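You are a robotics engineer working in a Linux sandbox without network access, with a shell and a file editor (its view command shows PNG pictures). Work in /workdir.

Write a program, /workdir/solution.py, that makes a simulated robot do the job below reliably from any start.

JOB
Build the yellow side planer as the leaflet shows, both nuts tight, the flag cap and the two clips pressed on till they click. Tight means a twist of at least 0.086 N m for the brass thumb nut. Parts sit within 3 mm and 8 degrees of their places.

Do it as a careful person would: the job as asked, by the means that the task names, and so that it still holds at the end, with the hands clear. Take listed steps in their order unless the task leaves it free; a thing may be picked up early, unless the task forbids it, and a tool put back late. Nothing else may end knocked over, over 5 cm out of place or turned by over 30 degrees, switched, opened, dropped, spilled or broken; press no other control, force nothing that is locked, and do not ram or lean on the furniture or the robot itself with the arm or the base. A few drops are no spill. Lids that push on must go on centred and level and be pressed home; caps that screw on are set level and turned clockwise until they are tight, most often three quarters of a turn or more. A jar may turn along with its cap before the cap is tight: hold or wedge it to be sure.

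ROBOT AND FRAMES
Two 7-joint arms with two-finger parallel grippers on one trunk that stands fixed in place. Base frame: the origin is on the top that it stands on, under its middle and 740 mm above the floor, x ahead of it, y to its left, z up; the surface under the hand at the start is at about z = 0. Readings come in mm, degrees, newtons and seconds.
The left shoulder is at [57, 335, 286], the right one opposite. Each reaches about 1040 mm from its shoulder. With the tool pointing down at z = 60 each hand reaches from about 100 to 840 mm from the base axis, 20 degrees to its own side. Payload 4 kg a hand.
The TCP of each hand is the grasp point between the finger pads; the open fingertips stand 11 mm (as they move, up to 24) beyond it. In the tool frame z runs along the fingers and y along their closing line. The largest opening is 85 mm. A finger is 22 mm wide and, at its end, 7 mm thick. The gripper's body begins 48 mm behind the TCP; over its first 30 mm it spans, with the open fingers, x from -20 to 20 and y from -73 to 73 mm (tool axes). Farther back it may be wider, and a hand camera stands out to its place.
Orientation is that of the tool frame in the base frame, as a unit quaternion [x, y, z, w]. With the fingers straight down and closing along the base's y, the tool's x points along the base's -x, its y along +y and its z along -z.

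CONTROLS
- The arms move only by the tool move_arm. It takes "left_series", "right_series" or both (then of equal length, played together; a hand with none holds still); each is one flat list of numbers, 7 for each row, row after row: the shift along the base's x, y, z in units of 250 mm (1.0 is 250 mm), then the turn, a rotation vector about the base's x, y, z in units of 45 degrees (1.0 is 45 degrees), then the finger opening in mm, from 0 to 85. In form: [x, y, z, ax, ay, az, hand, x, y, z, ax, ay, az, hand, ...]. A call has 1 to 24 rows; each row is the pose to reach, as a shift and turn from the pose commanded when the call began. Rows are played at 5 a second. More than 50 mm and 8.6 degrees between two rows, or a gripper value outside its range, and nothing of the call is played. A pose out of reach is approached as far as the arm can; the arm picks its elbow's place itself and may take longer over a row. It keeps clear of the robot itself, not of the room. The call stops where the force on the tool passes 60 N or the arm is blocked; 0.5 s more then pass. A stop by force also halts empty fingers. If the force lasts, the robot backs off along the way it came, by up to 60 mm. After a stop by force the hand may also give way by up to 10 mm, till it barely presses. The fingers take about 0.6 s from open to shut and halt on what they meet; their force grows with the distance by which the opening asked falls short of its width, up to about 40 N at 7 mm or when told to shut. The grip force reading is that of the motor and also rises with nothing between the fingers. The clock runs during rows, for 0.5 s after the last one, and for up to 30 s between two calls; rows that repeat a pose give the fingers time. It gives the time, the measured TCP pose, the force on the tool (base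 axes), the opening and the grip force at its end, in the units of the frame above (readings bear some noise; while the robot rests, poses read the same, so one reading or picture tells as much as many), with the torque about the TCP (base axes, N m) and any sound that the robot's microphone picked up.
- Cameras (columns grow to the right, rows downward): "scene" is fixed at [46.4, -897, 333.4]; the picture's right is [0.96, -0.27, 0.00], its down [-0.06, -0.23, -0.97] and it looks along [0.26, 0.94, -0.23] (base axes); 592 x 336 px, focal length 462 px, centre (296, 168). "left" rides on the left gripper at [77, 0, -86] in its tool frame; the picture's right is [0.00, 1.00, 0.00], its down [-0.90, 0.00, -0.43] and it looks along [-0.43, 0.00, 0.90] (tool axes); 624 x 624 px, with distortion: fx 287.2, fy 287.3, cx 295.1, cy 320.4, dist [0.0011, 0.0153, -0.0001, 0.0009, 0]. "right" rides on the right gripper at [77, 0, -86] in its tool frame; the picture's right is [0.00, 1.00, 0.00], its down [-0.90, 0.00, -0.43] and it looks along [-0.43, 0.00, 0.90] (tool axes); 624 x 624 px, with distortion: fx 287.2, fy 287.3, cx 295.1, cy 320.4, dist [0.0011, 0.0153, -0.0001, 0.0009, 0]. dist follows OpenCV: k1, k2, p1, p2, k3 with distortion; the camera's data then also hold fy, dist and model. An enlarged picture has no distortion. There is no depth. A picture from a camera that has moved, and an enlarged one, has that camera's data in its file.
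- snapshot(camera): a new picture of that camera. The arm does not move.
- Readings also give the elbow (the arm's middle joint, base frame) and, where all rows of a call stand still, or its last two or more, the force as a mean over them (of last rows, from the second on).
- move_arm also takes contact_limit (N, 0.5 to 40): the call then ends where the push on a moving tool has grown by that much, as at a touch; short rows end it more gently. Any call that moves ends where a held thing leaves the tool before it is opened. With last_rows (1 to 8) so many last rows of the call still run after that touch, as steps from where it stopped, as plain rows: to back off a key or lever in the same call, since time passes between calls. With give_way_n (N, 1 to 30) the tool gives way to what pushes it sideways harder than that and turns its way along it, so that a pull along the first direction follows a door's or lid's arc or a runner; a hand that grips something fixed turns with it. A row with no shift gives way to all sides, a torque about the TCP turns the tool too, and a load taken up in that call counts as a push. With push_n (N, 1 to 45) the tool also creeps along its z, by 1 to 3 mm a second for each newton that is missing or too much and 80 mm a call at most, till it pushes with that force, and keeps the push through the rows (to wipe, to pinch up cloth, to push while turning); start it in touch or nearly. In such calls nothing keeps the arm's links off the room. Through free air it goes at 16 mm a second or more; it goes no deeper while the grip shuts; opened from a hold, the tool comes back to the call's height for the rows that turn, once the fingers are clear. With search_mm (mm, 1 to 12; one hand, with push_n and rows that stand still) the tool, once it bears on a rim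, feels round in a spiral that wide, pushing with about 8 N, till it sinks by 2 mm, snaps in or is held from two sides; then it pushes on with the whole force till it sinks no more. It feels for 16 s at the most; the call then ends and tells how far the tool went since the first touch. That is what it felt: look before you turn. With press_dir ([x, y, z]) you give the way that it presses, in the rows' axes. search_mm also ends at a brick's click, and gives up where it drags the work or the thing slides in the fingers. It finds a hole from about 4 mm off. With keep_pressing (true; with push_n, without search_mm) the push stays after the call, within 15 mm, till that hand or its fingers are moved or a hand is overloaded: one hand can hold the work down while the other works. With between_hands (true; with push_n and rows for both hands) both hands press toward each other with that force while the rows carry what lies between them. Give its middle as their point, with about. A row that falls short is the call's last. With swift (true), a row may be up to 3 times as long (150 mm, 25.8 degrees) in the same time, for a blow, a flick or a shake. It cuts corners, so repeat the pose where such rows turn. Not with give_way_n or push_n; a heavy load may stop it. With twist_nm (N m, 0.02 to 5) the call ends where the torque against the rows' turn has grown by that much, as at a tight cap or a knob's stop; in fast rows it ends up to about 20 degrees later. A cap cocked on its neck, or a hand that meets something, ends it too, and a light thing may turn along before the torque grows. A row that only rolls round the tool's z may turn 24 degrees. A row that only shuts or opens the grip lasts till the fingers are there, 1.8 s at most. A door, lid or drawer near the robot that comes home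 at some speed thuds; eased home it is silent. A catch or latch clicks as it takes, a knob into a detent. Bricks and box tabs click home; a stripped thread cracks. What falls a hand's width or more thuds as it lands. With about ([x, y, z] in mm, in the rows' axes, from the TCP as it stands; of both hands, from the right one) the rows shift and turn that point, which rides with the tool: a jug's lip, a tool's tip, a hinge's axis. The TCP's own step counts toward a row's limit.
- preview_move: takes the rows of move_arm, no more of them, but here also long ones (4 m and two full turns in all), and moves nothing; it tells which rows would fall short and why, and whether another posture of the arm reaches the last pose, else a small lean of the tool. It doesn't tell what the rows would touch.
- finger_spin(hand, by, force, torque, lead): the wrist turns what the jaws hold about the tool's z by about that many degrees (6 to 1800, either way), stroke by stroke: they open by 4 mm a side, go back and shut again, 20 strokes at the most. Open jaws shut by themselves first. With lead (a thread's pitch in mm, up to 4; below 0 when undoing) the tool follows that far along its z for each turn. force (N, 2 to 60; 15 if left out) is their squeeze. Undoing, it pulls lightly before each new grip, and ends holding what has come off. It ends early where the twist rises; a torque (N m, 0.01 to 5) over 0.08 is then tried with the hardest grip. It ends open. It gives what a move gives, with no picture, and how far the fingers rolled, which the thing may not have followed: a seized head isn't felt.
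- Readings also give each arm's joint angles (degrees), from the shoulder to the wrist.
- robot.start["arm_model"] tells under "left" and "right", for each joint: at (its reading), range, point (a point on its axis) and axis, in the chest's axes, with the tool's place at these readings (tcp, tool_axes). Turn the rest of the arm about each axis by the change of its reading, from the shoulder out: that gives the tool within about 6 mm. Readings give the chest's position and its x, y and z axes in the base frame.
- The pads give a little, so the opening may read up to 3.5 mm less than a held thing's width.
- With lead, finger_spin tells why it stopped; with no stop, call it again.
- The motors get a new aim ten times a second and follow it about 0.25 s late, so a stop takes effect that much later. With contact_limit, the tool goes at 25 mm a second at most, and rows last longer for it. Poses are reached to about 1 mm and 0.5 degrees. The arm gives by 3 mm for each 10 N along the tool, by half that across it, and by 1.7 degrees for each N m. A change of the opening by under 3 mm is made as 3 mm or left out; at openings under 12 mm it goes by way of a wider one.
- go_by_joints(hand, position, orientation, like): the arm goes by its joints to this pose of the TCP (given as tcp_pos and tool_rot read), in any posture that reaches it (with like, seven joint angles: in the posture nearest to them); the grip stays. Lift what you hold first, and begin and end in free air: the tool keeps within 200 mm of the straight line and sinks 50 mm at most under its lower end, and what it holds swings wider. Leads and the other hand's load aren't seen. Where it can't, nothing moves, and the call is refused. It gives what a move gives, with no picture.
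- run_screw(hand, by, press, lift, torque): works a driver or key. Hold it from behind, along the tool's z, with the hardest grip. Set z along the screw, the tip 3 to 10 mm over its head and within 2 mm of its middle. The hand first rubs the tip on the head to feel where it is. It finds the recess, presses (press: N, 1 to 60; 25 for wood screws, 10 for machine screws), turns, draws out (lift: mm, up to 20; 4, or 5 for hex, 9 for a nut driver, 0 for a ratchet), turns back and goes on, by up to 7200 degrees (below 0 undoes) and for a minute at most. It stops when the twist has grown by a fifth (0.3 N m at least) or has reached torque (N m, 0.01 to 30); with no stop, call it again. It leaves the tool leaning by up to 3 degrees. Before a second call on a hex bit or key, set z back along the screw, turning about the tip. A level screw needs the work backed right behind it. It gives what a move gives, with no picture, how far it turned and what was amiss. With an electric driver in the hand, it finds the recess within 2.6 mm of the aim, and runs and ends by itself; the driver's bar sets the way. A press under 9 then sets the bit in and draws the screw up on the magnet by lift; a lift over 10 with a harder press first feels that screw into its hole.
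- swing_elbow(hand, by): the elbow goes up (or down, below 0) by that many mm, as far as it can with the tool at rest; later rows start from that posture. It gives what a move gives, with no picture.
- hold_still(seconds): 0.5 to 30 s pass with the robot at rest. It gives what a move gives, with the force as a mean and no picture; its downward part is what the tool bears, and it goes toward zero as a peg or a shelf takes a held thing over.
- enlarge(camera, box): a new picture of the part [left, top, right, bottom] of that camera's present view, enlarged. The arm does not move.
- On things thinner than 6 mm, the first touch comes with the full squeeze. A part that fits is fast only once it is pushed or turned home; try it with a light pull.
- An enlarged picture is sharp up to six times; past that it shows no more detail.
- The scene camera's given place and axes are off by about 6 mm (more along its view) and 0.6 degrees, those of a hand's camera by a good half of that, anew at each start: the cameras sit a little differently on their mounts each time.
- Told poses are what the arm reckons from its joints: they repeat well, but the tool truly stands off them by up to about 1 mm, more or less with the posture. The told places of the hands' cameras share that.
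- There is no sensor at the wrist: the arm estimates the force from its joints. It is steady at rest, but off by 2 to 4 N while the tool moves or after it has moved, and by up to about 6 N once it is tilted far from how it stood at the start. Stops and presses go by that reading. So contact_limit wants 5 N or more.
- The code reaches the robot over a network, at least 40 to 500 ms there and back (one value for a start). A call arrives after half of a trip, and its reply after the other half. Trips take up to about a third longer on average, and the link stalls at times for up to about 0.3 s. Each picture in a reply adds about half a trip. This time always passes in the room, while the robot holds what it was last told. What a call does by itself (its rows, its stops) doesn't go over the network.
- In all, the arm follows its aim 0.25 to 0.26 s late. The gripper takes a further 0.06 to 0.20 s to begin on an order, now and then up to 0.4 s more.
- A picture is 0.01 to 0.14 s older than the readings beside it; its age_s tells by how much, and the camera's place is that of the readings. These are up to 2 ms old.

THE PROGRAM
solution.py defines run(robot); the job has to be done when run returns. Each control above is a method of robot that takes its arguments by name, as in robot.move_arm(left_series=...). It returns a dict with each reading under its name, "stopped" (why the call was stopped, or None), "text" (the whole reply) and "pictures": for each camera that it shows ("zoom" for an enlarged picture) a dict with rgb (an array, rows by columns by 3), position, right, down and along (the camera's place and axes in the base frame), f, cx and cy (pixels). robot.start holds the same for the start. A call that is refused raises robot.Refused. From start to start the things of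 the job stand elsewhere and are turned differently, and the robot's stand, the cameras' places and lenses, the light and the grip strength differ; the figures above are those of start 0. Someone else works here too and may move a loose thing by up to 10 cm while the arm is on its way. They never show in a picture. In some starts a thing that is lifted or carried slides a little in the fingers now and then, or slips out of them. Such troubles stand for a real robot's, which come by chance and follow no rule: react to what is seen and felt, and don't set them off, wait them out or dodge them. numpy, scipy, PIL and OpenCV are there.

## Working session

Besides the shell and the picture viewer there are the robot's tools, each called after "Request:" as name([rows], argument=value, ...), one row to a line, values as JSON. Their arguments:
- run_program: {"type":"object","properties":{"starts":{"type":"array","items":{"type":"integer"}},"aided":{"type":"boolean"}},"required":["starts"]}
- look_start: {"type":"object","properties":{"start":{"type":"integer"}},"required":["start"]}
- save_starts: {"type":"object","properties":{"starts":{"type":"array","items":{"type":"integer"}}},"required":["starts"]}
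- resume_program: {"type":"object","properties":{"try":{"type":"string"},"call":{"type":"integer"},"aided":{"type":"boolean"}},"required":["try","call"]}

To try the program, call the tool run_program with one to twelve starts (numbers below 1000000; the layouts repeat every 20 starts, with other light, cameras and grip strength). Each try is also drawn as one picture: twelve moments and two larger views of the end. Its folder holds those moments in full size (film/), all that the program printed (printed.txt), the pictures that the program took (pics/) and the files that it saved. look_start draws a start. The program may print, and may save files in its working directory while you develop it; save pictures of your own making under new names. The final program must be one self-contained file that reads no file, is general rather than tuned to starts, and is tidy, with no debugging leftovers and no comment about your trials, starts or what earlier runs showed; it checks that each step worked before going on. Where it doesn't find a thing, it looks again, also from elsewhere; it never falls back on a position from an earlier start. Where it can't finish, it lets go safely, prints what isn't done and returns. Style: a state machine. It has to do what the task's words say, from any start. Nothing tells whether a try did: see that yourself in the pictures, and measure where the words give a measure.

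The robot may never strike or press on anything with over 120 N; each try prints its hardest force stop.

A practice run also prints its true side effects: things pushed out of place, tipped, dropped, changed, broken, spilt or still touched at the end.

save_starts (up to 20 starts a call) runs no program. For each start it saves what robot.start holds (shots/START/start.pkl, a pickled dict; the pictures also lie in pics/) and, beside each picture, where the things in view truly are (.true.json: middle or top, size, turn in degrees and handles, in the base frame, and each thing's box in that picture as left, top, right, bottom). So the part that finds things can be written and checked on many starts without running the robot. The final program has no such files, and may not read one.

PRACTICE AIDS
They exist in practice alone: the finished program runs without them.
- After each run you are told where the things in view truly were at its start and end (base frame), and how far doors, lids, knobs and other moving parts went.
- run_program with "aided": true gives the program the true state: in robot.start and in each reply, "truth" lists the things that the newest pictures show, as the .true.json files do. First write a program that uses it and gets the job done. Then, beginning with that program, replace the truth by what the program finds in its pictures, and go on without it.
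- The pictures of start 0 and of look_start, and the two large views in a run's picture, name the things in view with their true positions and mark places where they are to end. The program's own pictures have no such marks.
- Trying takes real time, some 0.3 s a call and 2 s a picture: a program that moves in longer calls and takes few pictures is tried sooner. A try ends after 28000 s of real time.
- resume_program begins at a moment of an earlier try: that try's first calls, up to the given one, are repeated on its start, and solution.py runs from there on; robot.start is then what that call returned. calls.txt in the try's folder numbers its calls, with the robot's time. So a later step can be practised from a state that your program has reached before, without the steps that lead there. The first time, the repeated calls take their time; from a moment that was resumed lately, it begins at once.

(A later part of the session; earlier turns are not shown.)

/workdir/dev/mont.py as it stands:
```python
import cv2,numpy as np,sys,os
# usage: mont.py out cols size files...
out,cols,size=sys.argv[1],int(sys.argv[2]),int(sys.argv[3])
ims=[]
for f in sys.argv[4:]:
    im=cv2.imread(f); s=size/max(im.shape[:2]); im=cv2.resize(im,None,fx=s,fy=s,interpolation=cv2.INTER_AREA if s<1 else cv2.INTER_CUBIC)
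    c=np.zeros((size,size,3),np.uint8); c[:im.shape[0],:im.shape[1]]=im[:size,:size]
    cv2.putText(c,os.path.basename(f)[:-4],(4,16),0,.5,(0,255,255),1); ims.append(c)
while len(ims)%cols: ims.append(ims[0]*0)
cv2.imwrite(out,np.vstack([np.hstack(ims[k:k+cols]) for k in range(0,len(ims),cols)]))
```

```bash
cd /workdir && cat src/c_fit.py && cat dev/lib.py && cat dev/base0.py
```

```text
# ---------------------------------------------------------------- fitting shapes to pictures

class View:
    """A picture without distortion, its camera's pose, and the (shape, pose) pairs that may hide things in it."""

    def __init__(self, picture, camera, screens=()):
        self.rgb = picture["rgb"]
        self.f = picture["f"]
        self.centre = np.array([picture["cx"], picture["cy"]]) + PIXEL_ORIGIN
        self.camera = camera
        self.screens = list(screens)
        self.size = np.array(self.rgb.shape[1::-1])
        self.smooth = cv2.GaussianBlur(self.rgb.astype(np.float32), (0, 0), 0.9)

    @property
    def eye(self):
        return self.camera[:3, 3]

    def project(self, points):
        local = (np.asarray(points, float) - self.eye) @ self.camera[:3, :3]
        depth = np.maximum(local[..., 2], 1.0)
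        return self.centre + self.f * local[..., :2] / depth[..., None], depth

    def at_height(self, pixels, z):
        flat = (np.asarray(pixels, float) - self.centre) / self.f
        rays = np.concatenate([flat, np.ones_like(flat[..., :1])], axis=-1) @ self.camera[:3, :3].T
        return self.eye + rays * ((z - self.eye[2]) / np.minimum(rays[..., 2], -1e-3))[..., None]

    def inside(self, pixels, border=0.0):
        return np.all((pixels >= np.reshape(border, (-1, 1))) & (pixels <= self.size - 1 - np.reshape(border, (-1, 1))), axis=-1)

    def sees(self, points, grown=0.5):
        seen = self.inside(self.project(points)[0], 2.0)
        for shape, T in self.screens:
            seen &= ~shape.hides(T, self.eye, points, grown)
        return seen

    def outlines(self, shape, T):
        """For each solid: its outline's corners in the shape's frame, their pixels, and the rounding in pixels."""
        for solid in shape.solids:
            pixels, depth = self.project(apply(T, solid.corners))
            order = cv2.convexHull(pixels.astype(np.float32), returnPoints=False)[:, 0]
            yield solid, solid.corners[order], pixels[order], solid.rounding * self.f / depth.mean()

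    def mask(self, shape, T, grown=0.0):
        image = np.zeros(self.size[::-1], np.uint8)
        scale = self.f / self.project(T[:3, 3])[1]
        for _, _, pixels, rounding in self.outlines(shape, T):
            polygon = np.round(np.clip(pixels, -2e4, 2e4) * 8).astype(np.int32)
            cv2.fillConvexPoly(image, polygon, 1, shift=3)
            width = int(min(2 * (rounding + grown * scale), 200))
            if width > 1:
                cv2.polylines(image, [polygon], True, 1, width, shift=3)
        return image.astype(bool)


def outward(pixels):
    """Outward normals of the sides of a convex polygon, and the sides' lengths."""
    sides = np.roll(pixels, -1, axis=0) - pixels
    normals = unit(sides[:, ::-1] * (1, -1))
    if np.sum(normals * (pixels - pixels.mean(axis=0))) < 0:
        normals = -normals
    return normals, np.linalg.norm(sides, axis=1)


def edge_points(shape, T, view, spacing=5.0):
    """Where the shape's edges ought to show: points (shape's frame), picture normals, and which are outline."""
    outlines = [(s, c, p, r) + outward(p) for s, c, p, r in view.outlines(shape, T)]
    points, normals = [np.zeros((0, 3))], [np.zeros((0, 2))]
    for solid, corners, pixels, rounding, side_normals, lengths in outlines:
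        if not solid.outlined:
            continue
        ends = np.cumsum(lengths)
        along = np.arange(spacing / 2, ends[-1], max(spacing, ends[-1] / 400))
        side = np.searchsorted(ends, along)
        share = (1 - (ends[side] - along) / np.maximum(lengths[side], 1e-9))[:, None]
        local = corners[side] * (1 - share) + corners[(side + 1) % len(corners)] * share
        normal = side_normals[side]
        world = apply(T, local)
        lines = view.project(world)[0] - view.centre
        across = unit(np.c_[normal, -np.sum(normal * lines, axis=1) / view.f]) @ view.camera[:3, :3].T
        local = local + solid.rounding * across @ T[:3, :3]
        at = view.project(apply(T, local))[0]
        free = np.ones(len(at), bool)
        for other, _, polygon, grown, other_normals, _ in outlines:
            if other is not solid:
                free &= (at @ other_normals.T - np.sum(polygon * other_normals, axis=1)).max(axis=1) > grown + 1.5
        points.append(local[free])
        normals.append(normal[free])
    count = sum(map(len, points))
    if len(shape.marks):
        world = apply(T, shape.marks[:, :3])
        facing = np.sum(unit(view.eye - world) * (shape.marks[:, 6:] @ T[:3, :3].T), axis=1) > 0.2
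        facing &= ~shape.hides(T, view.eye, world + shape.marks[:, 6:] @ T[:3, :3].T * 0.3)
        shown = shape.marks[facing]
        direction = view.project(apply(T, shown[:, :3] + 0.1 * shown[:, 3:6]))[0] - view.project(world[facing])[0]
        points.append(shown[:, :3])
        normals.append(unit(direction[:, ::-1] * (1, -1)))
    points, normals = np.vstack(points), np.vstack(normals)
    outline = np.arange(len(points)) < count
    seen = view.sees(apply(T, points)) if len(points) else np.zeros(0, bool)
    return points[seen], normals[seen], outline[seen]


def sample(image, pixels):
    pixels = pixels.astype(np.float32)
    return cv2.remap(image, pixels[..., 0], pixels[..., 1], cv2.INTER_LINEAR, borderMode=cv2.BORDER_REPLICATE)


class Edges:
    """The strongest steps in a picture across each expected edge point."""

    KEPT = 4

    def __init__(self, shape, T, view, reach, likeness=None):
        self.view = view
        self.points, self.normals, self.outline = edge_points(shape, T, view)
        self.found = self.strength = np.zeros((0, self.KEPT))
        if not len(self.points):
            return
        pixels, depth = view.project(apply(T, self.points))
        half = int(np.clip(reach * view.f / np.median(depth), 3, 70)) + 3
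        steps = np.arange(-half, half + 1)
        line = pixels[:, None] + self.normals[:, None] * steps[:, None]
        aside = self.normals[:, None, ::-1] * (1.5, -1.5)
        profile = sum(sample(view.smooth, line + k * aside) for k in (-1, 0, 1)) / 3
        change = (profile[:, 2:] - profile[:, :-2]) / 2
        height = np.linalg.norm(change, axis=2)
        contrast = np.linalg.norm(change / (profile[:, 1:-1] + 25), axis=2)
        middle, before, after = height[:, 1:-1], height[:, :-2], height[:, 2:]
        strength = np.where((middle >= before) & (middle > after), contrast[:, 1:-1], 0.0)
        if likeness is not None:
            inner = sample(likeness, line[:, 2:-2] - 3 * self.normals[:, None])
            outer = sample(likeness, line[:, 2:-2] + 3 * self.normals[:, None])
            strength *= np.where(self.outline[:, None], 0.3 + 1.2 * np.clip(inner - outer, -0.15, 1), 1.0)
        fine = 0.5 * (before - after) / np.minimum(before - 2 * middle + after, -1e-6)
        best = np.argsort(-strength, axis=1)[:, :self.KEPT]
        offsets = np.take_along_axis(steps[2:-2] + np.clip(fine, -0.5, 0.5), best, axis=1)
        self.found = np.sum(pixels * self.normals, axis=1)[:, None] + offsets
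        self.strength = np.take_along_axis(strength, best, axis=1)

    def misses(self, T):
        """Distance (mm) from each expected point to each step, and its change with a nudge of T."""
        world = apply(T, self.points)
        pixels, depth = self.view.project(world)
        lines = (pixels - self.view.centre) / self.view.f
        across = np.c_[self.normals, -np.sum(self.normals * lines, axis=1)] @ self.view.camera[:3, :3].T
        slope = np.c_[across, np.radians(np.cross(world - T[:3, 3], across))]
        return (self.found - np.sum(pixels * self.normals, axis=1)[:, None]) * (depth / self.view.f)[:, None], slope

    def pulls(self, T, spread):
        """The likeliest step for each point: its miss, its weight and the slope."""
        miss, slope = self.misses(T)
        strongest = self.strength.max(axis=1, keepdims=True) + 1e-9
        belief = self.strength ** 2 / (self.strength ** 2 + EDGE_FLOOR ** 2) * (0.15 + 0.85 * self.strength / strongest)
        belief = belief * np.exp(-0.5 * (miss / spread) ** 2)
        best = belief.argmax(axis=1)[:, None]
        return np.take_along_axis(miss, best, axis=1)[:, 0], np.take_along_axis(belief, best, axis=1)[:, 0], slope


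@dataclass
class Fit:
    pose: np.ndarray
    support: float        # the share of expected edge points that the pictures bear out
    count: int            # how many edge points were in view


def fit_shape(shape, T, views, sigma, reach=2.0, expected=None, likeness=None):
    """Moves a shape until its edges lie on those of the views.

    sigma tells how far (mm, degrees; the views' axes) it may be from `expected`, which is T if left out.
    """
    expected = T if expected is None else expected
    stiffness = np.diag(1 / np.square(np.asarray(sigma, float)))
    likeness = likeness or [None] * len(views)
    pixel = max(view.project(T[:3, 3])[1] / view.f for view in views)
    finest = max(0.15, 0.7 * pixel)
    spreads = [max(finest, reach * 0.6 ** k) for k in range(max(0, int(np.log(reach / finest) / 0.51)) + 3)]
    for spread in spreads:
        edges = [Edges(shape, T, view, 2 * spread, like) for view, like in zip(views, likeness)]
        edges = [e for e in edges if len(e.points)]
        if not edges:
            return Fit(T, 0.0, 0)
        for _ in range(4):
            miss, weight, slope = (np.concatenate(x) for x in zip(*(e.pulls(T, spread) for e in edges)))
            scaled = slope.T * (weight / (EDGE_DOUBT * spread) ** 2)
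            T = nudged(T, np.linalg.solve(scaled @ slope + stiffness,
                                          scaled @ miss + stiffness @ step_between(T, expected)))
    weight = np.concatenate([e.pulls(T, 2 * finest)[1] for e in edges])
    return Fit(T, float(weight.mean()), len(weight))
import pickle,sys,glob,os
PIXEL_ORIGIN=0.0; EDGE_FLOOR=0.012; EDGE_DOUBT=4.0
for _f in ('a_geom','c_fit'):
    exec(compile(open(f'/workdir/src/{_f}.py').read(),_f,'exec'))
np.set_printoptions(precision=2,suppress=True,linewidth=200)
def told(p): 
    R=np.c_[p['right'],p['down'],p['along']]; U,_,V=np.linalg.svd(R); return pose(U@V,p['position'])
def load(f): return pickle.load(open(f if f.endswith('.pkl') else f+'.pkl','rb'))
def draw(view,items,s=1.5,gamma=.7):
    im=(255*(view.rgb[...,::-1]/255.)**gamma).astype(np.uint8); im=cv2.resize(im,None,fx=s,fy=s,interpolation=cv2.INTER_CUBIC)
    for sh,T in items:
        P,n,o=edge_points(sh,T,view); u=view.project(apply(T,P))[0]
        for a,oo in zip(u,o): cv2.circle(im,tuple(np.round(((a+.5)*s-.5)*8).astype(int)),7,(0,0,255) if oo else (255,0,0),-1,cv2.LINE_AA,3)
    return im
def tile(ims,cols,out=None):
    h=max(i.shape[0] for i in ims);w=max(i.shape[1] for i in ims)
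    ims=[cv2.copyMakeBorder(i,0,h-i.shape[0],0,w-i.shape[1],0) for i in ims]
    while len(ims)%cols: ims.append(ims[0]*0)
    im=np.vstack([np.hstack(ims[k:k+cols]) for k in range(0,len(ims),cols)])
    if out: cv2.imwrite(out,im)
    return im
def bundle(make,par,views,Ts,free,sig,iters=6,spread0=.6,shared=False,verbose=True):
    """fit shape parameters and per-view (or one shared) pose"""
    par=dict(par); Ts=[T.copy() for T in Ts]; T0=[T.copy() for T in Ts]
    n=1 if shared else len(views)
    for it in range(iters):
        spread=max(.15,spread0*.65**it); sh=make(par); A=[];b=[]
        shs=[make({**par,k:par[k]+1e-3}) for k in free]
        for i,v in enumerate(views):
            j=0 if shared else i; T=Ts[j]
            e=Edges(sh,T,v,2*spread+.3)
            if not len(e.points): continue
            m,w,sl=e.pulls(T,spread); J=np.zeros((len(m),len(free)+6*n)); J[:,len(free)+6*j:len(free)+6*j+6]=sl
            for k,s2 in enumerate(shs):
                P2=edge_points(s2,T,v)[0]; d,idx=cKDTree(P2).query(e.points)
                J[:,k]=np.where(d<.05,np.sum(((P2[idx]-e.points)@T[:3,:3].T)*sl[:,:3],1)/1e-3,0)
            J[:,:len(free)]=np.clip(J[:,:len(free)],-3,3)
            A.append(J*np.sqrt(w)[:,None]/.3);b.append(m*np.sqrt(w)/.3)
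        res=np.concatenate(b)*.3
        for j in range(n):
            J=np.zeros((6,len(free)+6*n));J[:,len(free)+6*j:len(free)+6*j+6]=np.diag(1/np.array(sig,float));A.append(J);b.append(step_between(Ts[j],T0[j])/sig)
        J=np.zeros((len(free),len(free)+6*n));J[:,:len(free)]=np.eye(len(free))*2;A.append(J);b.append(np.zeros(len(free)))
        x=np.linalg.lstsq(np.vstack(A),np.concatenate(b),rcond=None)[0]
        for k,name in enumerate(free): par[name]+=x[k]
        for j in range(n): Ts[j]=nudged(Ts[j],x[len(free)+6*j:len(free)+6*j+6])
    if verbose: print({k:round(float(par[k]),2) for k in free},'rms',res.std())
    return par,Ts
_a=np.radians(25.5); NOM=pose(np.c_[[0,1,0],[-np.cos(_a),0,-np.sin(_a)],[-np.sin(_a),0,np.cos(_a)]],[77,0,-86])
def tool_of(p,h): return pose(told(p)[:3,:3]@NOM[:3,:3].T,p['state'][h+'_tcp_pos'])
def view0(f,h):
    X,H=pickle.load(open('/workdir/dev/he.pk','rb'))[h,'tcp']; p=load(f)
    return View(p,shift(330,-40,30)@inv(H)@tool_of(p,h)@X)
def rectv(v,T,eu,ev,ur,vr,s,O=(0,0,0),grid=5,lab=10,gamma=.6):
    uu,vv=np.meshgrid(np.arange(ur[0],ur[1],1/s),np.arange(vr[0],vr[1],1/s))
    P=apply(T,np.array(O,float)+uu[...,None]*np.array(eu,float)+vv[...,None]*np.array(ev,float))
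    u=v.project(P)[0].astype(np.float32)
    im=cv2.remap(v.rgb,u[...,0],u[...,1],cv2.INTER_CUBIC)[...,::-1].copy()
    im=(255*(im/255.)**gamma).astype(np.uint8); o=im.copy()
    for a in range(int(np.ceil(ur[0]/grid))*grid,int(ur[1]),grid):
        x=int(round((a-ur[0])*s)); cv2.line(o,(x,0),(x,im.shape[0]),(255,255,0) if a%lab else (255,0,255),1)
    for a in range(int(np.ceil(vr[0]/grid))*grid,int(vr[1]),grid):
        y=int(round((a-vr[0])*s)); cv2.line(o,(0,y),(im.shape[1],y),(255,255,0) if a%lab else (255,0,255),1)
    im=cv2.addWeighted(im,.8,o,.2,0)
    for a in range(int(np.ceil(ur[0]/lab))*lab,int(ur[1]),lab): cv2.putText(im,str(a),(int((a-ur[0])*s)-8,10),0,.35,(255,255,255),1)
    for a in range(int(np.ceil(vr[0]/lab))*lab,int(vr[1]),lab): cv2.putText(im,str(a),(0,int((a-vr[0])*s)+3),0,.35,(255,255,255),1)
    return im
def view0(f,h):
    X,H=pickle.load(open('/workdir/dev/he.pk','rb'))[h,'cam']; p=load(f)
    return View(p,shift(330,-40,30)@inv(H)@told(p)@X)
import numpy as np, cv2, pickle, time
from scipy.spatial.transform import Rotation as Rot
R0=np.diag([-1.,1,-1])
def rz(a): return Rot.from_euler('z',a,degrees=True).as_matrix()
def ry(a): return Rot.from_euler('y',a,degrees=True).as_matrix()
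def rx(a): return Rot.from_euler('x',a,degrees=True).as_matrix()
class B:
    def __init__(s,robot):
        s.r=robot; s.last=robot.start; s.g={h:min(85,robot.start[h+'_grip_width']) for h in('left','right')}; s.n=0; s.log=[]
        pickle.dump({k:v for k,v in robot.start.items() if k!='pictures'},open('start.pkl','wb'))
    def call(s,name,**kw):
        r=getattr(s.r,name)(**kw)
        if 'left_tcp_pos' in r: s.last=r
        s.log.append((name,kw,{k:v for k,v in r.items() if k not in('pictures',)}))
        pickle.dump(s.log,open('log.pkl','wb'))
        return r
    def pose(s,h):
        return np.array(s.last[h+'_tcp_pos'],float),Rot.from_quat(s.last[h+'_tool_rot']).as_matrix()
    def go(s,h,p,R=None,g=None,step=40,ast=8,hold=0,**kw):
        p=np.array(p,float)
        if g is not None: s.g[h]=g
        for _ in range(4):
            p0,Rc=s.pose(h)
            if R is None: R=Rc
            d=p-p0; rv=np.degrees(Rot.from_matrix(R@Rc.T).as_rotvec())
            n=int(max(1,np.ceil(np.linalg.norm(d)/step),np.ceil(np.linalg.norm(rv)/ast)))
            rows=[]
            for i in range(1,min(n+hold,24)+1):
                i=min(i,n)
                rows+=list(d*i/n/250)+list(rv*i/n/45)+[s.g[h]]
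            s.call('move_arm',**{h+'_series':[float(x) for x in rows]},**kw)
            if s.last['stopped']: print('STOP',s.last['stopped']); return s.last
            if n<=24:
                p0,Rc=s.pose(h)
                if np.linalg.norm(p-p0)>3: print('SHORT',h,p,p0,s.last[h+'_joint angles'],[l for l in s.last['text'].split('\n') if not l.startswith(('left_','right_','chest','time'))])
                return s.last
    def save(s,name,pic):
        pic=dict(pic); pic['state']={k:v for k,v in s.last.items() if k not in('pictures','text')}
        pickle.dump(pic,open(name+'.pkl','wb')); cv2.imwrite(name+'.png',pic['rgb'][...,::-1])
    def snap(s,h,name):
        r=s.call('snapshot',camera=h); s.save(name,r['pictures'][h]); return r
    def zoom(s,h,box,name):
        r=s.call('enlarge',camera=h,box=[int(np.clip(b,0,624)) for b in box]); s.save(name,r['pictures']['zoom']); return r
    def zoomat(s,h,P,half,name):
        pp,RR=s.pose(h); P=np.array(P,float)
        c=pp+RR@[77,0,-86]
        pic=dict(position=c,right=RR@[0,1,0],down=RR@[-.9025,0,-.4307],along=RR@[-.4307,0,.9025],f=287,cx=295,cy=320)
        u=proj(pic,P); w=max(52,287*half/((P-c)@pic['along'])); u=np.clip(u,w,624-w)
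        return s.zoom(h,[u[0]-w,u[1]-w,u[0]+w,u[1]+w],name)
def proj(pic,P):
    d=np.asarray(P,float)-pic['position']; z=d@pic['along']
    return np.stack([pic['cx']+pic['f']*(d@pic['right'])/z,pic['cy']+pic['f']*(d@pic['down'])/z],-1)
```

View /workdir/v/leaflet.png

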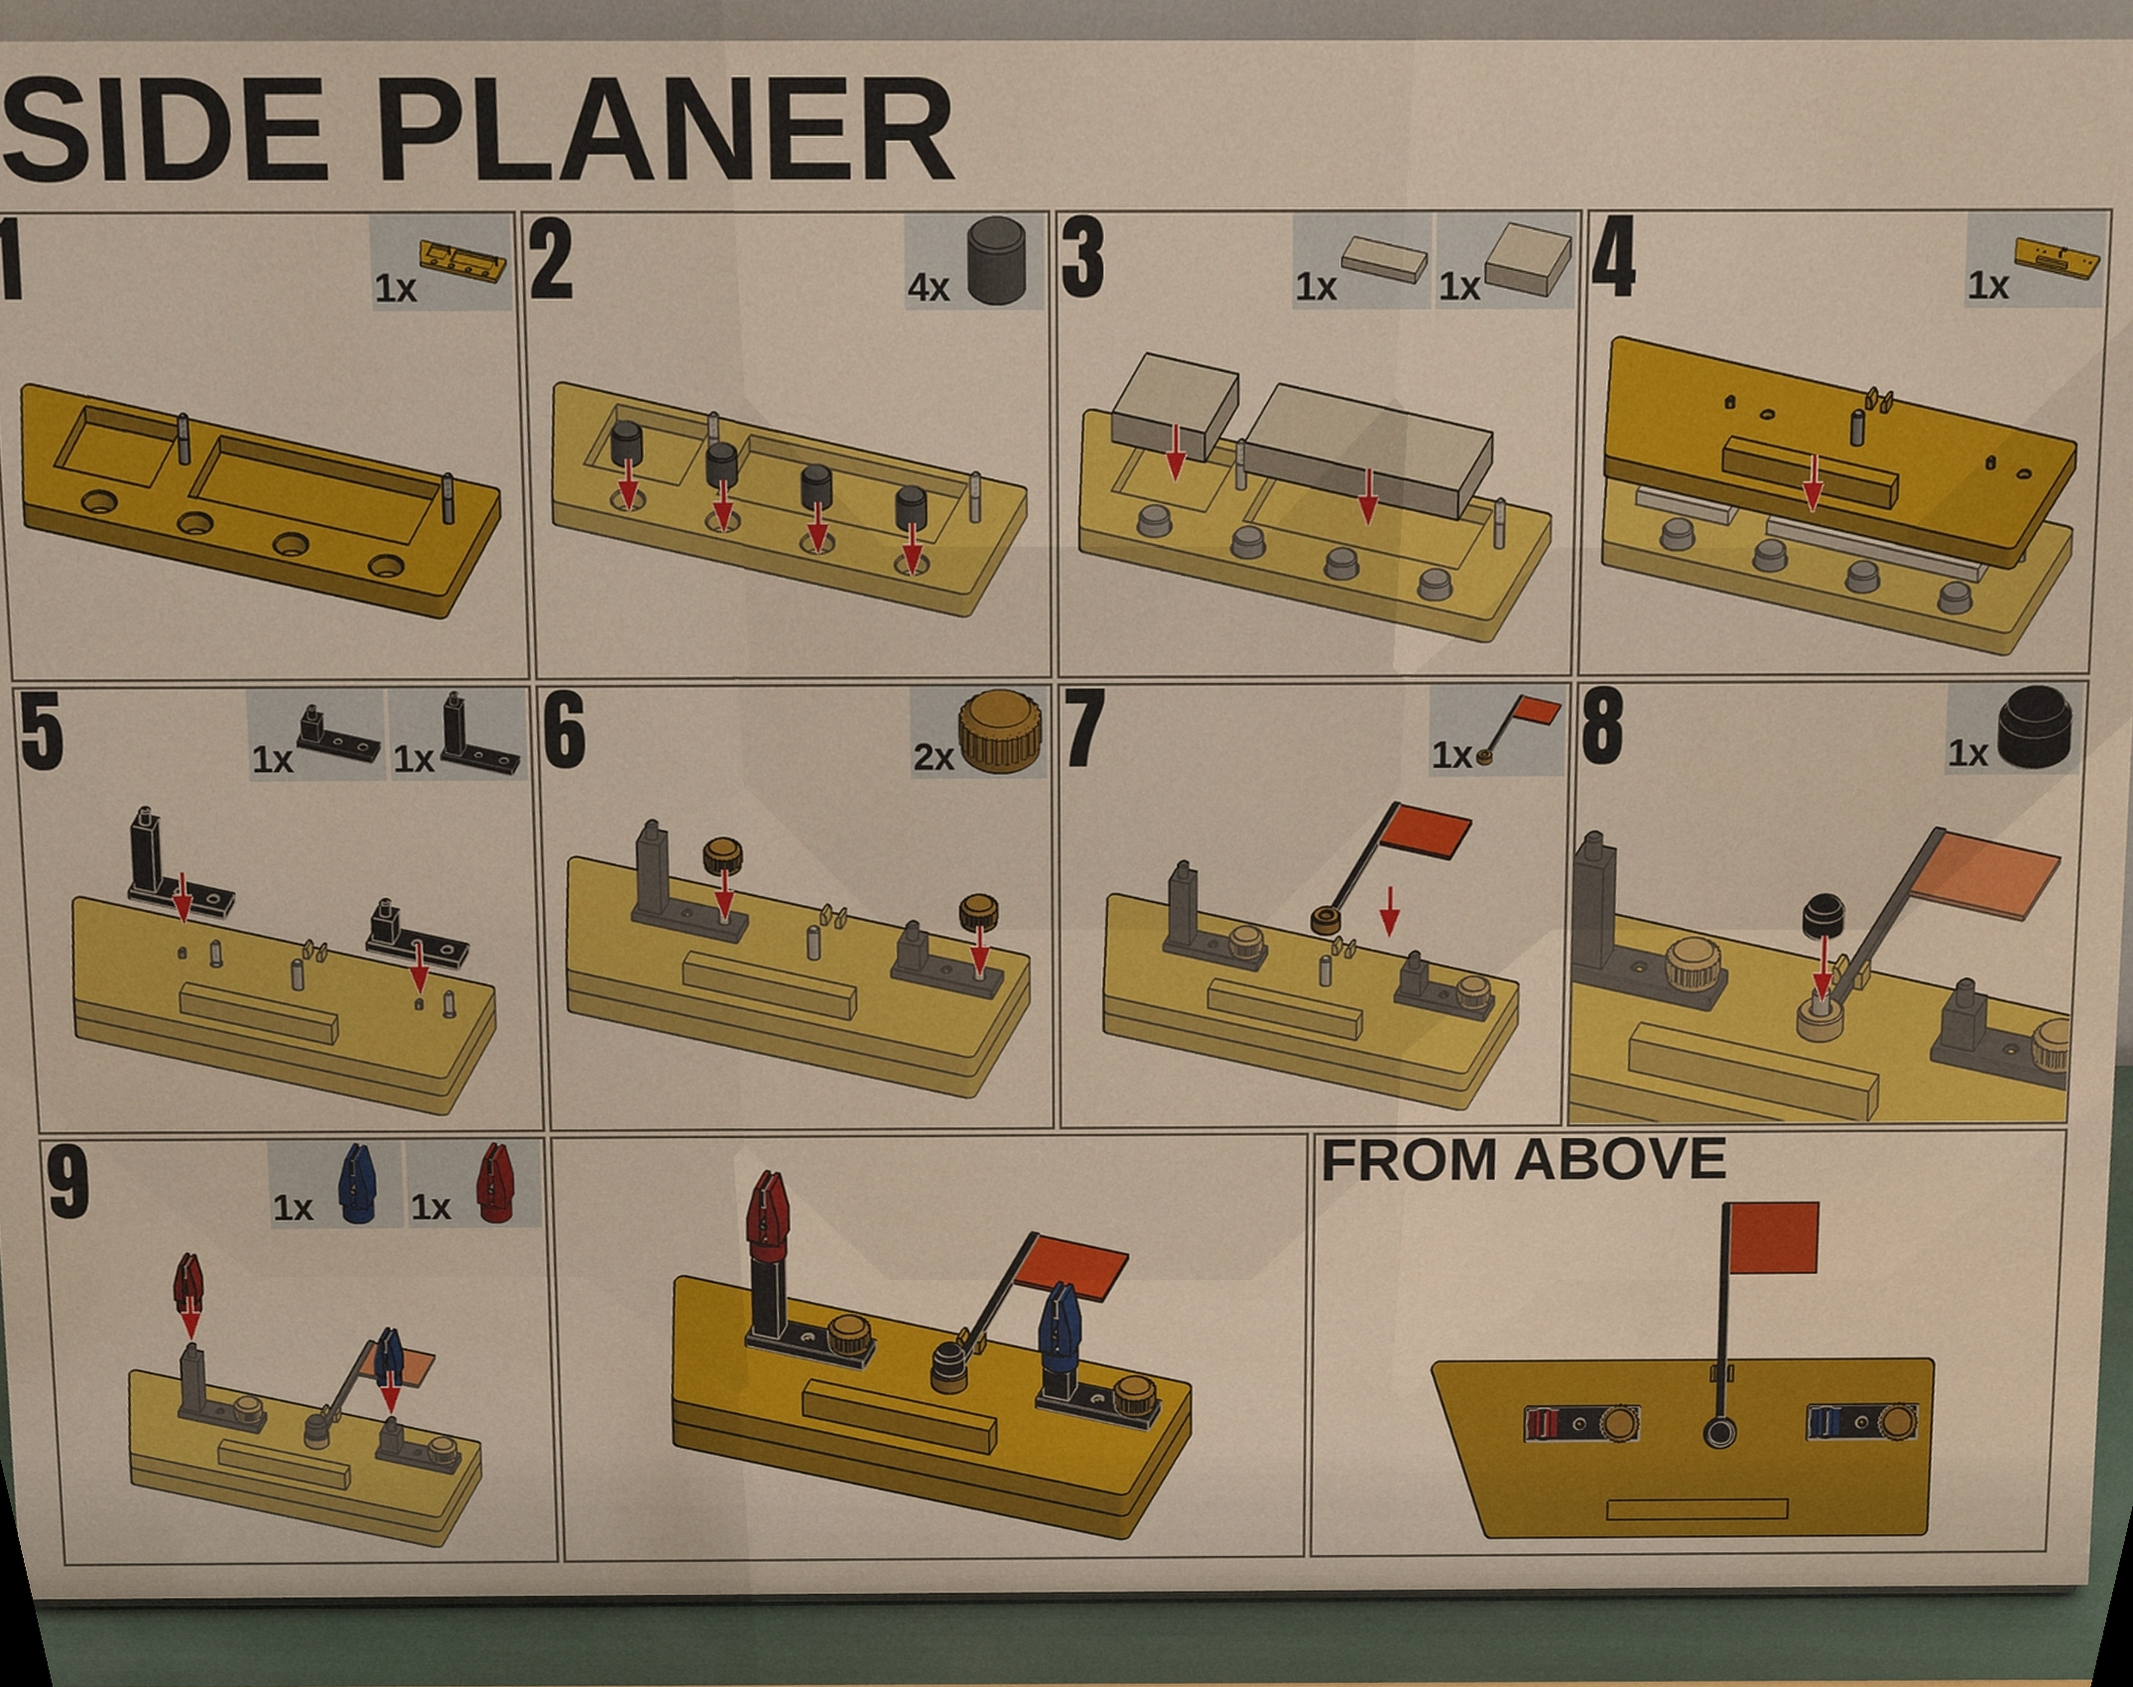

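```bash
cd /workdir && ls shots/0 shots/0/pics && cat shots/0/pics/*right*.true.json | head -c 5000; echo; cat dev/m_fin.py dev/m_ik.py dev/m_he.py dev/st.py; python3 dev/mont.py v/m.png 2 624 start0/pics/000_left.png start0/pics/000_right.png
```

```text
shots/0:
pics
start.pkl

shots/0/pics:
000_left.json
000_left.png
000_left.true.json
000_right.json
000_right.png
000_right.true.json
000_scene.json
000_scene.png
000_scene.true.json
{"time_s": 0.0, "things": [{"name": "ballast slug", "centre": [190.0, 150.0, 9.0], "size": [15.0, 15.0, 18.0], "yaw": -174.0, "tilt": 0, "foot_top_z": [0.0, 18.0], "box": [614, -20, 648, 16]}, {"name": "ballast slug", "centre": [196.0, 221.0, 9.0], "size": [15.0, 15.0, 18.0], "yaw": 10.0, "tilt": 0, "foot_top_z": [0.0, 18.0]}, {"name": "ballast slug", "centre": [282.0, 214.0, 27.0], "size": [15.0, 15.0, 18.0], "yaw": 62.0, "tilt": 0, "foot_top_z": [18.0, 36.0]}, {"name": "short foam float", "centre": [335.0, 300.0, 27.0], "size": [49.0, 49.0, 18.0], "yaw": -90.0, "tilt": 0, "foot_top_z": [18.0, 36.0]}, {"name": "long foam float", "centre": [335.0, 180.0, 27.0], "size": [114.0, 49.0, 18.0], "yaw": -90.0, "tilt": 0, "foot_top_z": [18.0, 36.0], "box": [536, 146, 631, 198]}, {"name": "planer cover", "centre": [448.0, 211.0, 33.0], "size": [250.0, 90.0, 31.0], "yaw": 89.0, "tilt": 0, "foot_top_z": [18.0, 49.0], "box": [494, 230, 628, 301]}, {"name": "tow arm", "centre": [472.0, -8.0, 48.0], "size": [57.0, 18.0, 59.0], "yaw": -37.0, "tilt": 0, "foot_top_z": [18.0, 77.0], "box": [395, 265, 446, 303]}, {"name": "tail bracket", "centre": [494.0, -303.0, 34.0], "size": [55.0, 18.0, 31.0], "yaw": 35.0, "tilt": 0, "foot_top_z": [18.0, 49.0], "box": [192, 280, 227, 316]}, {"name": "strike flag", "centre": [377.0, -294.0, 31.0], "size": [53.0, 123.0, 9.0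], "yaw": -180.0, "tilt": 0, "foot_top_z": [26.0, 35.0], "box": [151, 192, 253, 237]}, {"name": "red release clip", "centre": [214.0, -39.0, 25.0], "size": [16.0, 15.0, 42.0], "yaw": 115.0, "tilt": 90, "foot_top_z": [17.0, 33.0], "box": [418, 7, 445, 70]}, {"name": "blue release clip", "centre": [284.0, -398.0, 25.0], "size": [16.0, 15.0, 42.0], "yaw": 159.0, "tilt": 91, "foot_top_z": [17.0, 33.0], "box": [74, 108, 122, 138]}, {"name": "brass thumb nut", "centre": [413.0, -118.0, 25.0], "size": [18.0, 17.0, 13.0], "yaw": -86.0, "tilt": 0, "foot_top_z": [18.0, 31.0], "box": [333, 236, 348, 251]}, {"name": "brass thumb nut", "centre": [212.0, -125.0, 25.0], "size": [18.0, 17.0, 13.0], "yaw": 117.0, "tilt": 0, "foot_top_z": [18.0, 31.0], "box": [337, 26, 357, 55]}, {"name": "flag cap", "centre": [152.0, -14.0, 6.0], "size": [14.0, 13.0, 12.0], "yaw": 167.0, "tilt": 0, "foot_top_z": [0.0, 12.0]}, {"name": "planer hull", "centre": [330.0, -40.0, 39.0], "size": [250.0, 90.0, 42.0], "yaw": -90.0, "tilt": 0, "foot_top_z": [18.0, 60.0], "box": [305, 124, 508, 214]}, {"name": "planer leaflet", "centre": [638.0, -43.0, 133.0], "size": [420.0, 193.0, 265.0], "yaw": -90.0, "tilt": 0, "foot_top_z": [0.0, 265.0], "box": [225, 323, 639, 590]}]}
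from lib import *
def grip(g,p):
    tip=p['t0']+np.sqrt(57.15**2-(g/2-p['c'])**2)-43.3; h=g/2+p['dg']; S=[]
    a=np.radians(np.linspace(0,90,7)); r=p['r']; w=p['w']
    prof=[(s*(w-r+r*np.cos(t)),tip-r+r*np.sin(t)) for s in(-1,1) for t in a]+[(s*w,tip-37.5) for s in(-1,1)]
    for s in(-1,1):
        S.append(Solid([(x+p['x'],s*y+p['y'],z) for x,z in prof for y in(h,h+p['th'])]))
        S.append(box((-7.5,7.5),(s*(h+6),s*(h+14)),(tip-40,tip-5.5),outlined=False))
        S.append(box((-15,15),(s*(h),s*(h+20)),(tip-55,tip-35),outlined=False))
    return Shape(S)
par=dict(t0=11,c=5.2,dg=0,r=4.5,w=11,th=7,x=0,y=0)
he=pickle.load(open('dev/he.pk','rb'))
ims=[]
for h,fs in(('left',[f'finL{g}' for g in(85,70,55,40,25,14)]+['calL0','calL1']),('right',['calR0','calR1','calR3'])):
    for f in fs:
        p=load('runs/004_start0/'+f); g=p['state'][h+'_grip_width']; v=View(p,he[h,'tcp'][0])
        r=fit_shape(grip(g,par),np.eye(4),[v],[2,2,2,.05,.05,.3],1.5)
        print(f,g,step_between(np.eye(4),r.pose),round(r.support,2),r.count)
        q,T=bundle(lambda q:grip(g,q),par,[v],[r.pose],['dg','r','th'],[.01,2,2,.01,.01,.3]); print('   ',T[0][:3,3])
        if f in('finL85','finL25','calR0'): ims.append(draw(v,[(grip(g,par),r.pose)],2.4)[(150 if f[0]=='f' else 950):][:550])
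tile(ims,1,'v/a.png')
from lib import *
s=pickle.load(open('runs/004_start0/start.pkl','rb'));log=pickle.load(open('runs/004_start0/log.pkl','rb'))
def fk(m,q):
    R=np.eye(3);t=np.array([0,0,285.7]);A=[];P=[]
    for j in range(7):
        a=unit(m['axis'][j]);p=np.array(m['point'][j]);A.append(R@a);P.append(R@p+t)
        Rj=rotation(a*(q[j]-m['at'][j]));t=t+R@(p-Rj@p);R=R@Rj
    T=pose(R@np.array(m['tool_axes']).T,R@m['tcp']+t);A=np.array(A)
    return T,np.r_[np.radians(np.cross(A,T[:3,3]-P)).T,A.T],np.array(P),A
for h in('left','right'): print(fk(s['arm_model'][h],np.zeros(7))[2:])
prev=s
for n,kw,r in log:
    if 'left_tcp_pos' not in r: continue
    for h in('left','right'):
        if h+'_series' in kw and 'out of reach' not in r['text']:
            m=s['arm_model'][h];q0=np.array(prev[h+'_joint angles']);q1=np.array(r[h+'_joint angles'])
            if np.abs(q1-q0).max()<15: continue
            T0=fk(m,q0)[0];d=step_between(T0,fk(m,q1)[0]);q=q0.copy()
            for k in np.linspace(0,1,31)[1:]:
                T,J=fk(m,q)[:2];q=q+np.linalg.pinv(J)@step_between(T,nudged(T0,d*k))
            print(h[0],q1,'move',np.abs(q1-q0).max().round(),'err',np.round(q1-q))
    prev=r
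from lib import *
from scipy.optimize import least_squares
out=[(-45,-125,0),(-45,95,0),(45,125,0),(45,-125,0)]
rectm=lambda a,b:mark([(-12,a,0),(38,a,0),(38,b,0),(-12,b,0)],trim=1)
HULL=Shape([lathe([(2.5,0),(2.5,28.5),(1.4,29)],13,y,12,False) for y in (-108,30)],[mark(out,trim=6),rectm(-95,20),rectm(40,90)])
a=np.radians(25.5); NOM=pose(np.c_[[0,1,0],[-np.cos(a),0,-np.sin(a)],[-np.sin(a),0,np.cos(a)]],[77,0,-86])
def tool_of(p,h):
    R=told(p)[:3,:3]@NOM[:3,:3].T
    return pose(R,p['state'][h+'_tcp_pos'])
if __name__=='__main__':
  par,fs,Ts=pickle.load(open('dev/hull.pk','rb'))
  out={}
  for h,tag in(('right','calR'),('left','calL')):
    D=[]
    for f,T in zip(fs,Ts):
        if tag not in f: continue
        p=load(f);v=View(p,told(p));r=fit_shape(HULL,T,[v],[8,8,6,1,1,1],.6)
        D.append((tool_of(p,h),told(p),inv(r.pose)@told(p)))
    print('angle check',np.mean([rotation_vector(Rotation.from_quat(load(f)['state'][h+'_tool_rot']).as_matrix().T@tool_of(load(f),h)[:3,:3]) for f in fs if tag in f],0))
    for mode in ('tcp','cam'):
        def res(x):
            X=nudged(NOM if mode=='tcp' else np.eye(4),x[:6]);H=nudged(shift(330,-40,30),x[6:])
            return np.concatenate([step_between((t if mode=='tcp' else c)@X,H@m)*[1,1,1,3,3,3] for t,c,m in D])
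        s=least_squares(res,np.zeros(12));print(h,mode,s.x,np.std(s.fun));print(s.fun.reshape(-1,6)/[1,1,1,3,3,3])
        out[h,mode]=(nudged(NOM if mode=='tcp' else np.eye(4),s.x[:6]),nudged(shift(330,-40,30),s.x[6:]))
  pickle.dump(out,open('dev/he.pk','wb'))
import cv2,numpy as np,pickle,sys
sys.path.insert(0,'dev')
from base0 import *
d='runs/002_start0/'
s=5
W,H=430*s,340*s
uu,vv=np.meshgrid(np.arange(W)/s,np.arange(H)/s)
e=np.array([193,0,265.]);e/=np.linalg.norm(e)
P=np.array([541,-43+215,0.])+uu[...,None]*np.array([0,-1,0])+(335-vv)[...,None]*e
out=np.zeros((H,W,3),np.uint8);best=np.full((H,W),1e9)
for k in range(12):
    p=pickle.load(open(d+f'lf{k}.pkl','rb'))
    u=proj(p,P).astype(np.float32)
    im=cv2.remap(p['rgb'],u[...,0],u[...,1],cv2.INTER_CUBIC)
    dd=np.abs(u-312).max(-1)
    m=(dd<best)&(dd<311);out[m]=im[m];best[m]=dd[m]
cv2.imwrite('v/leaflet.png',out[...,::-1])
```

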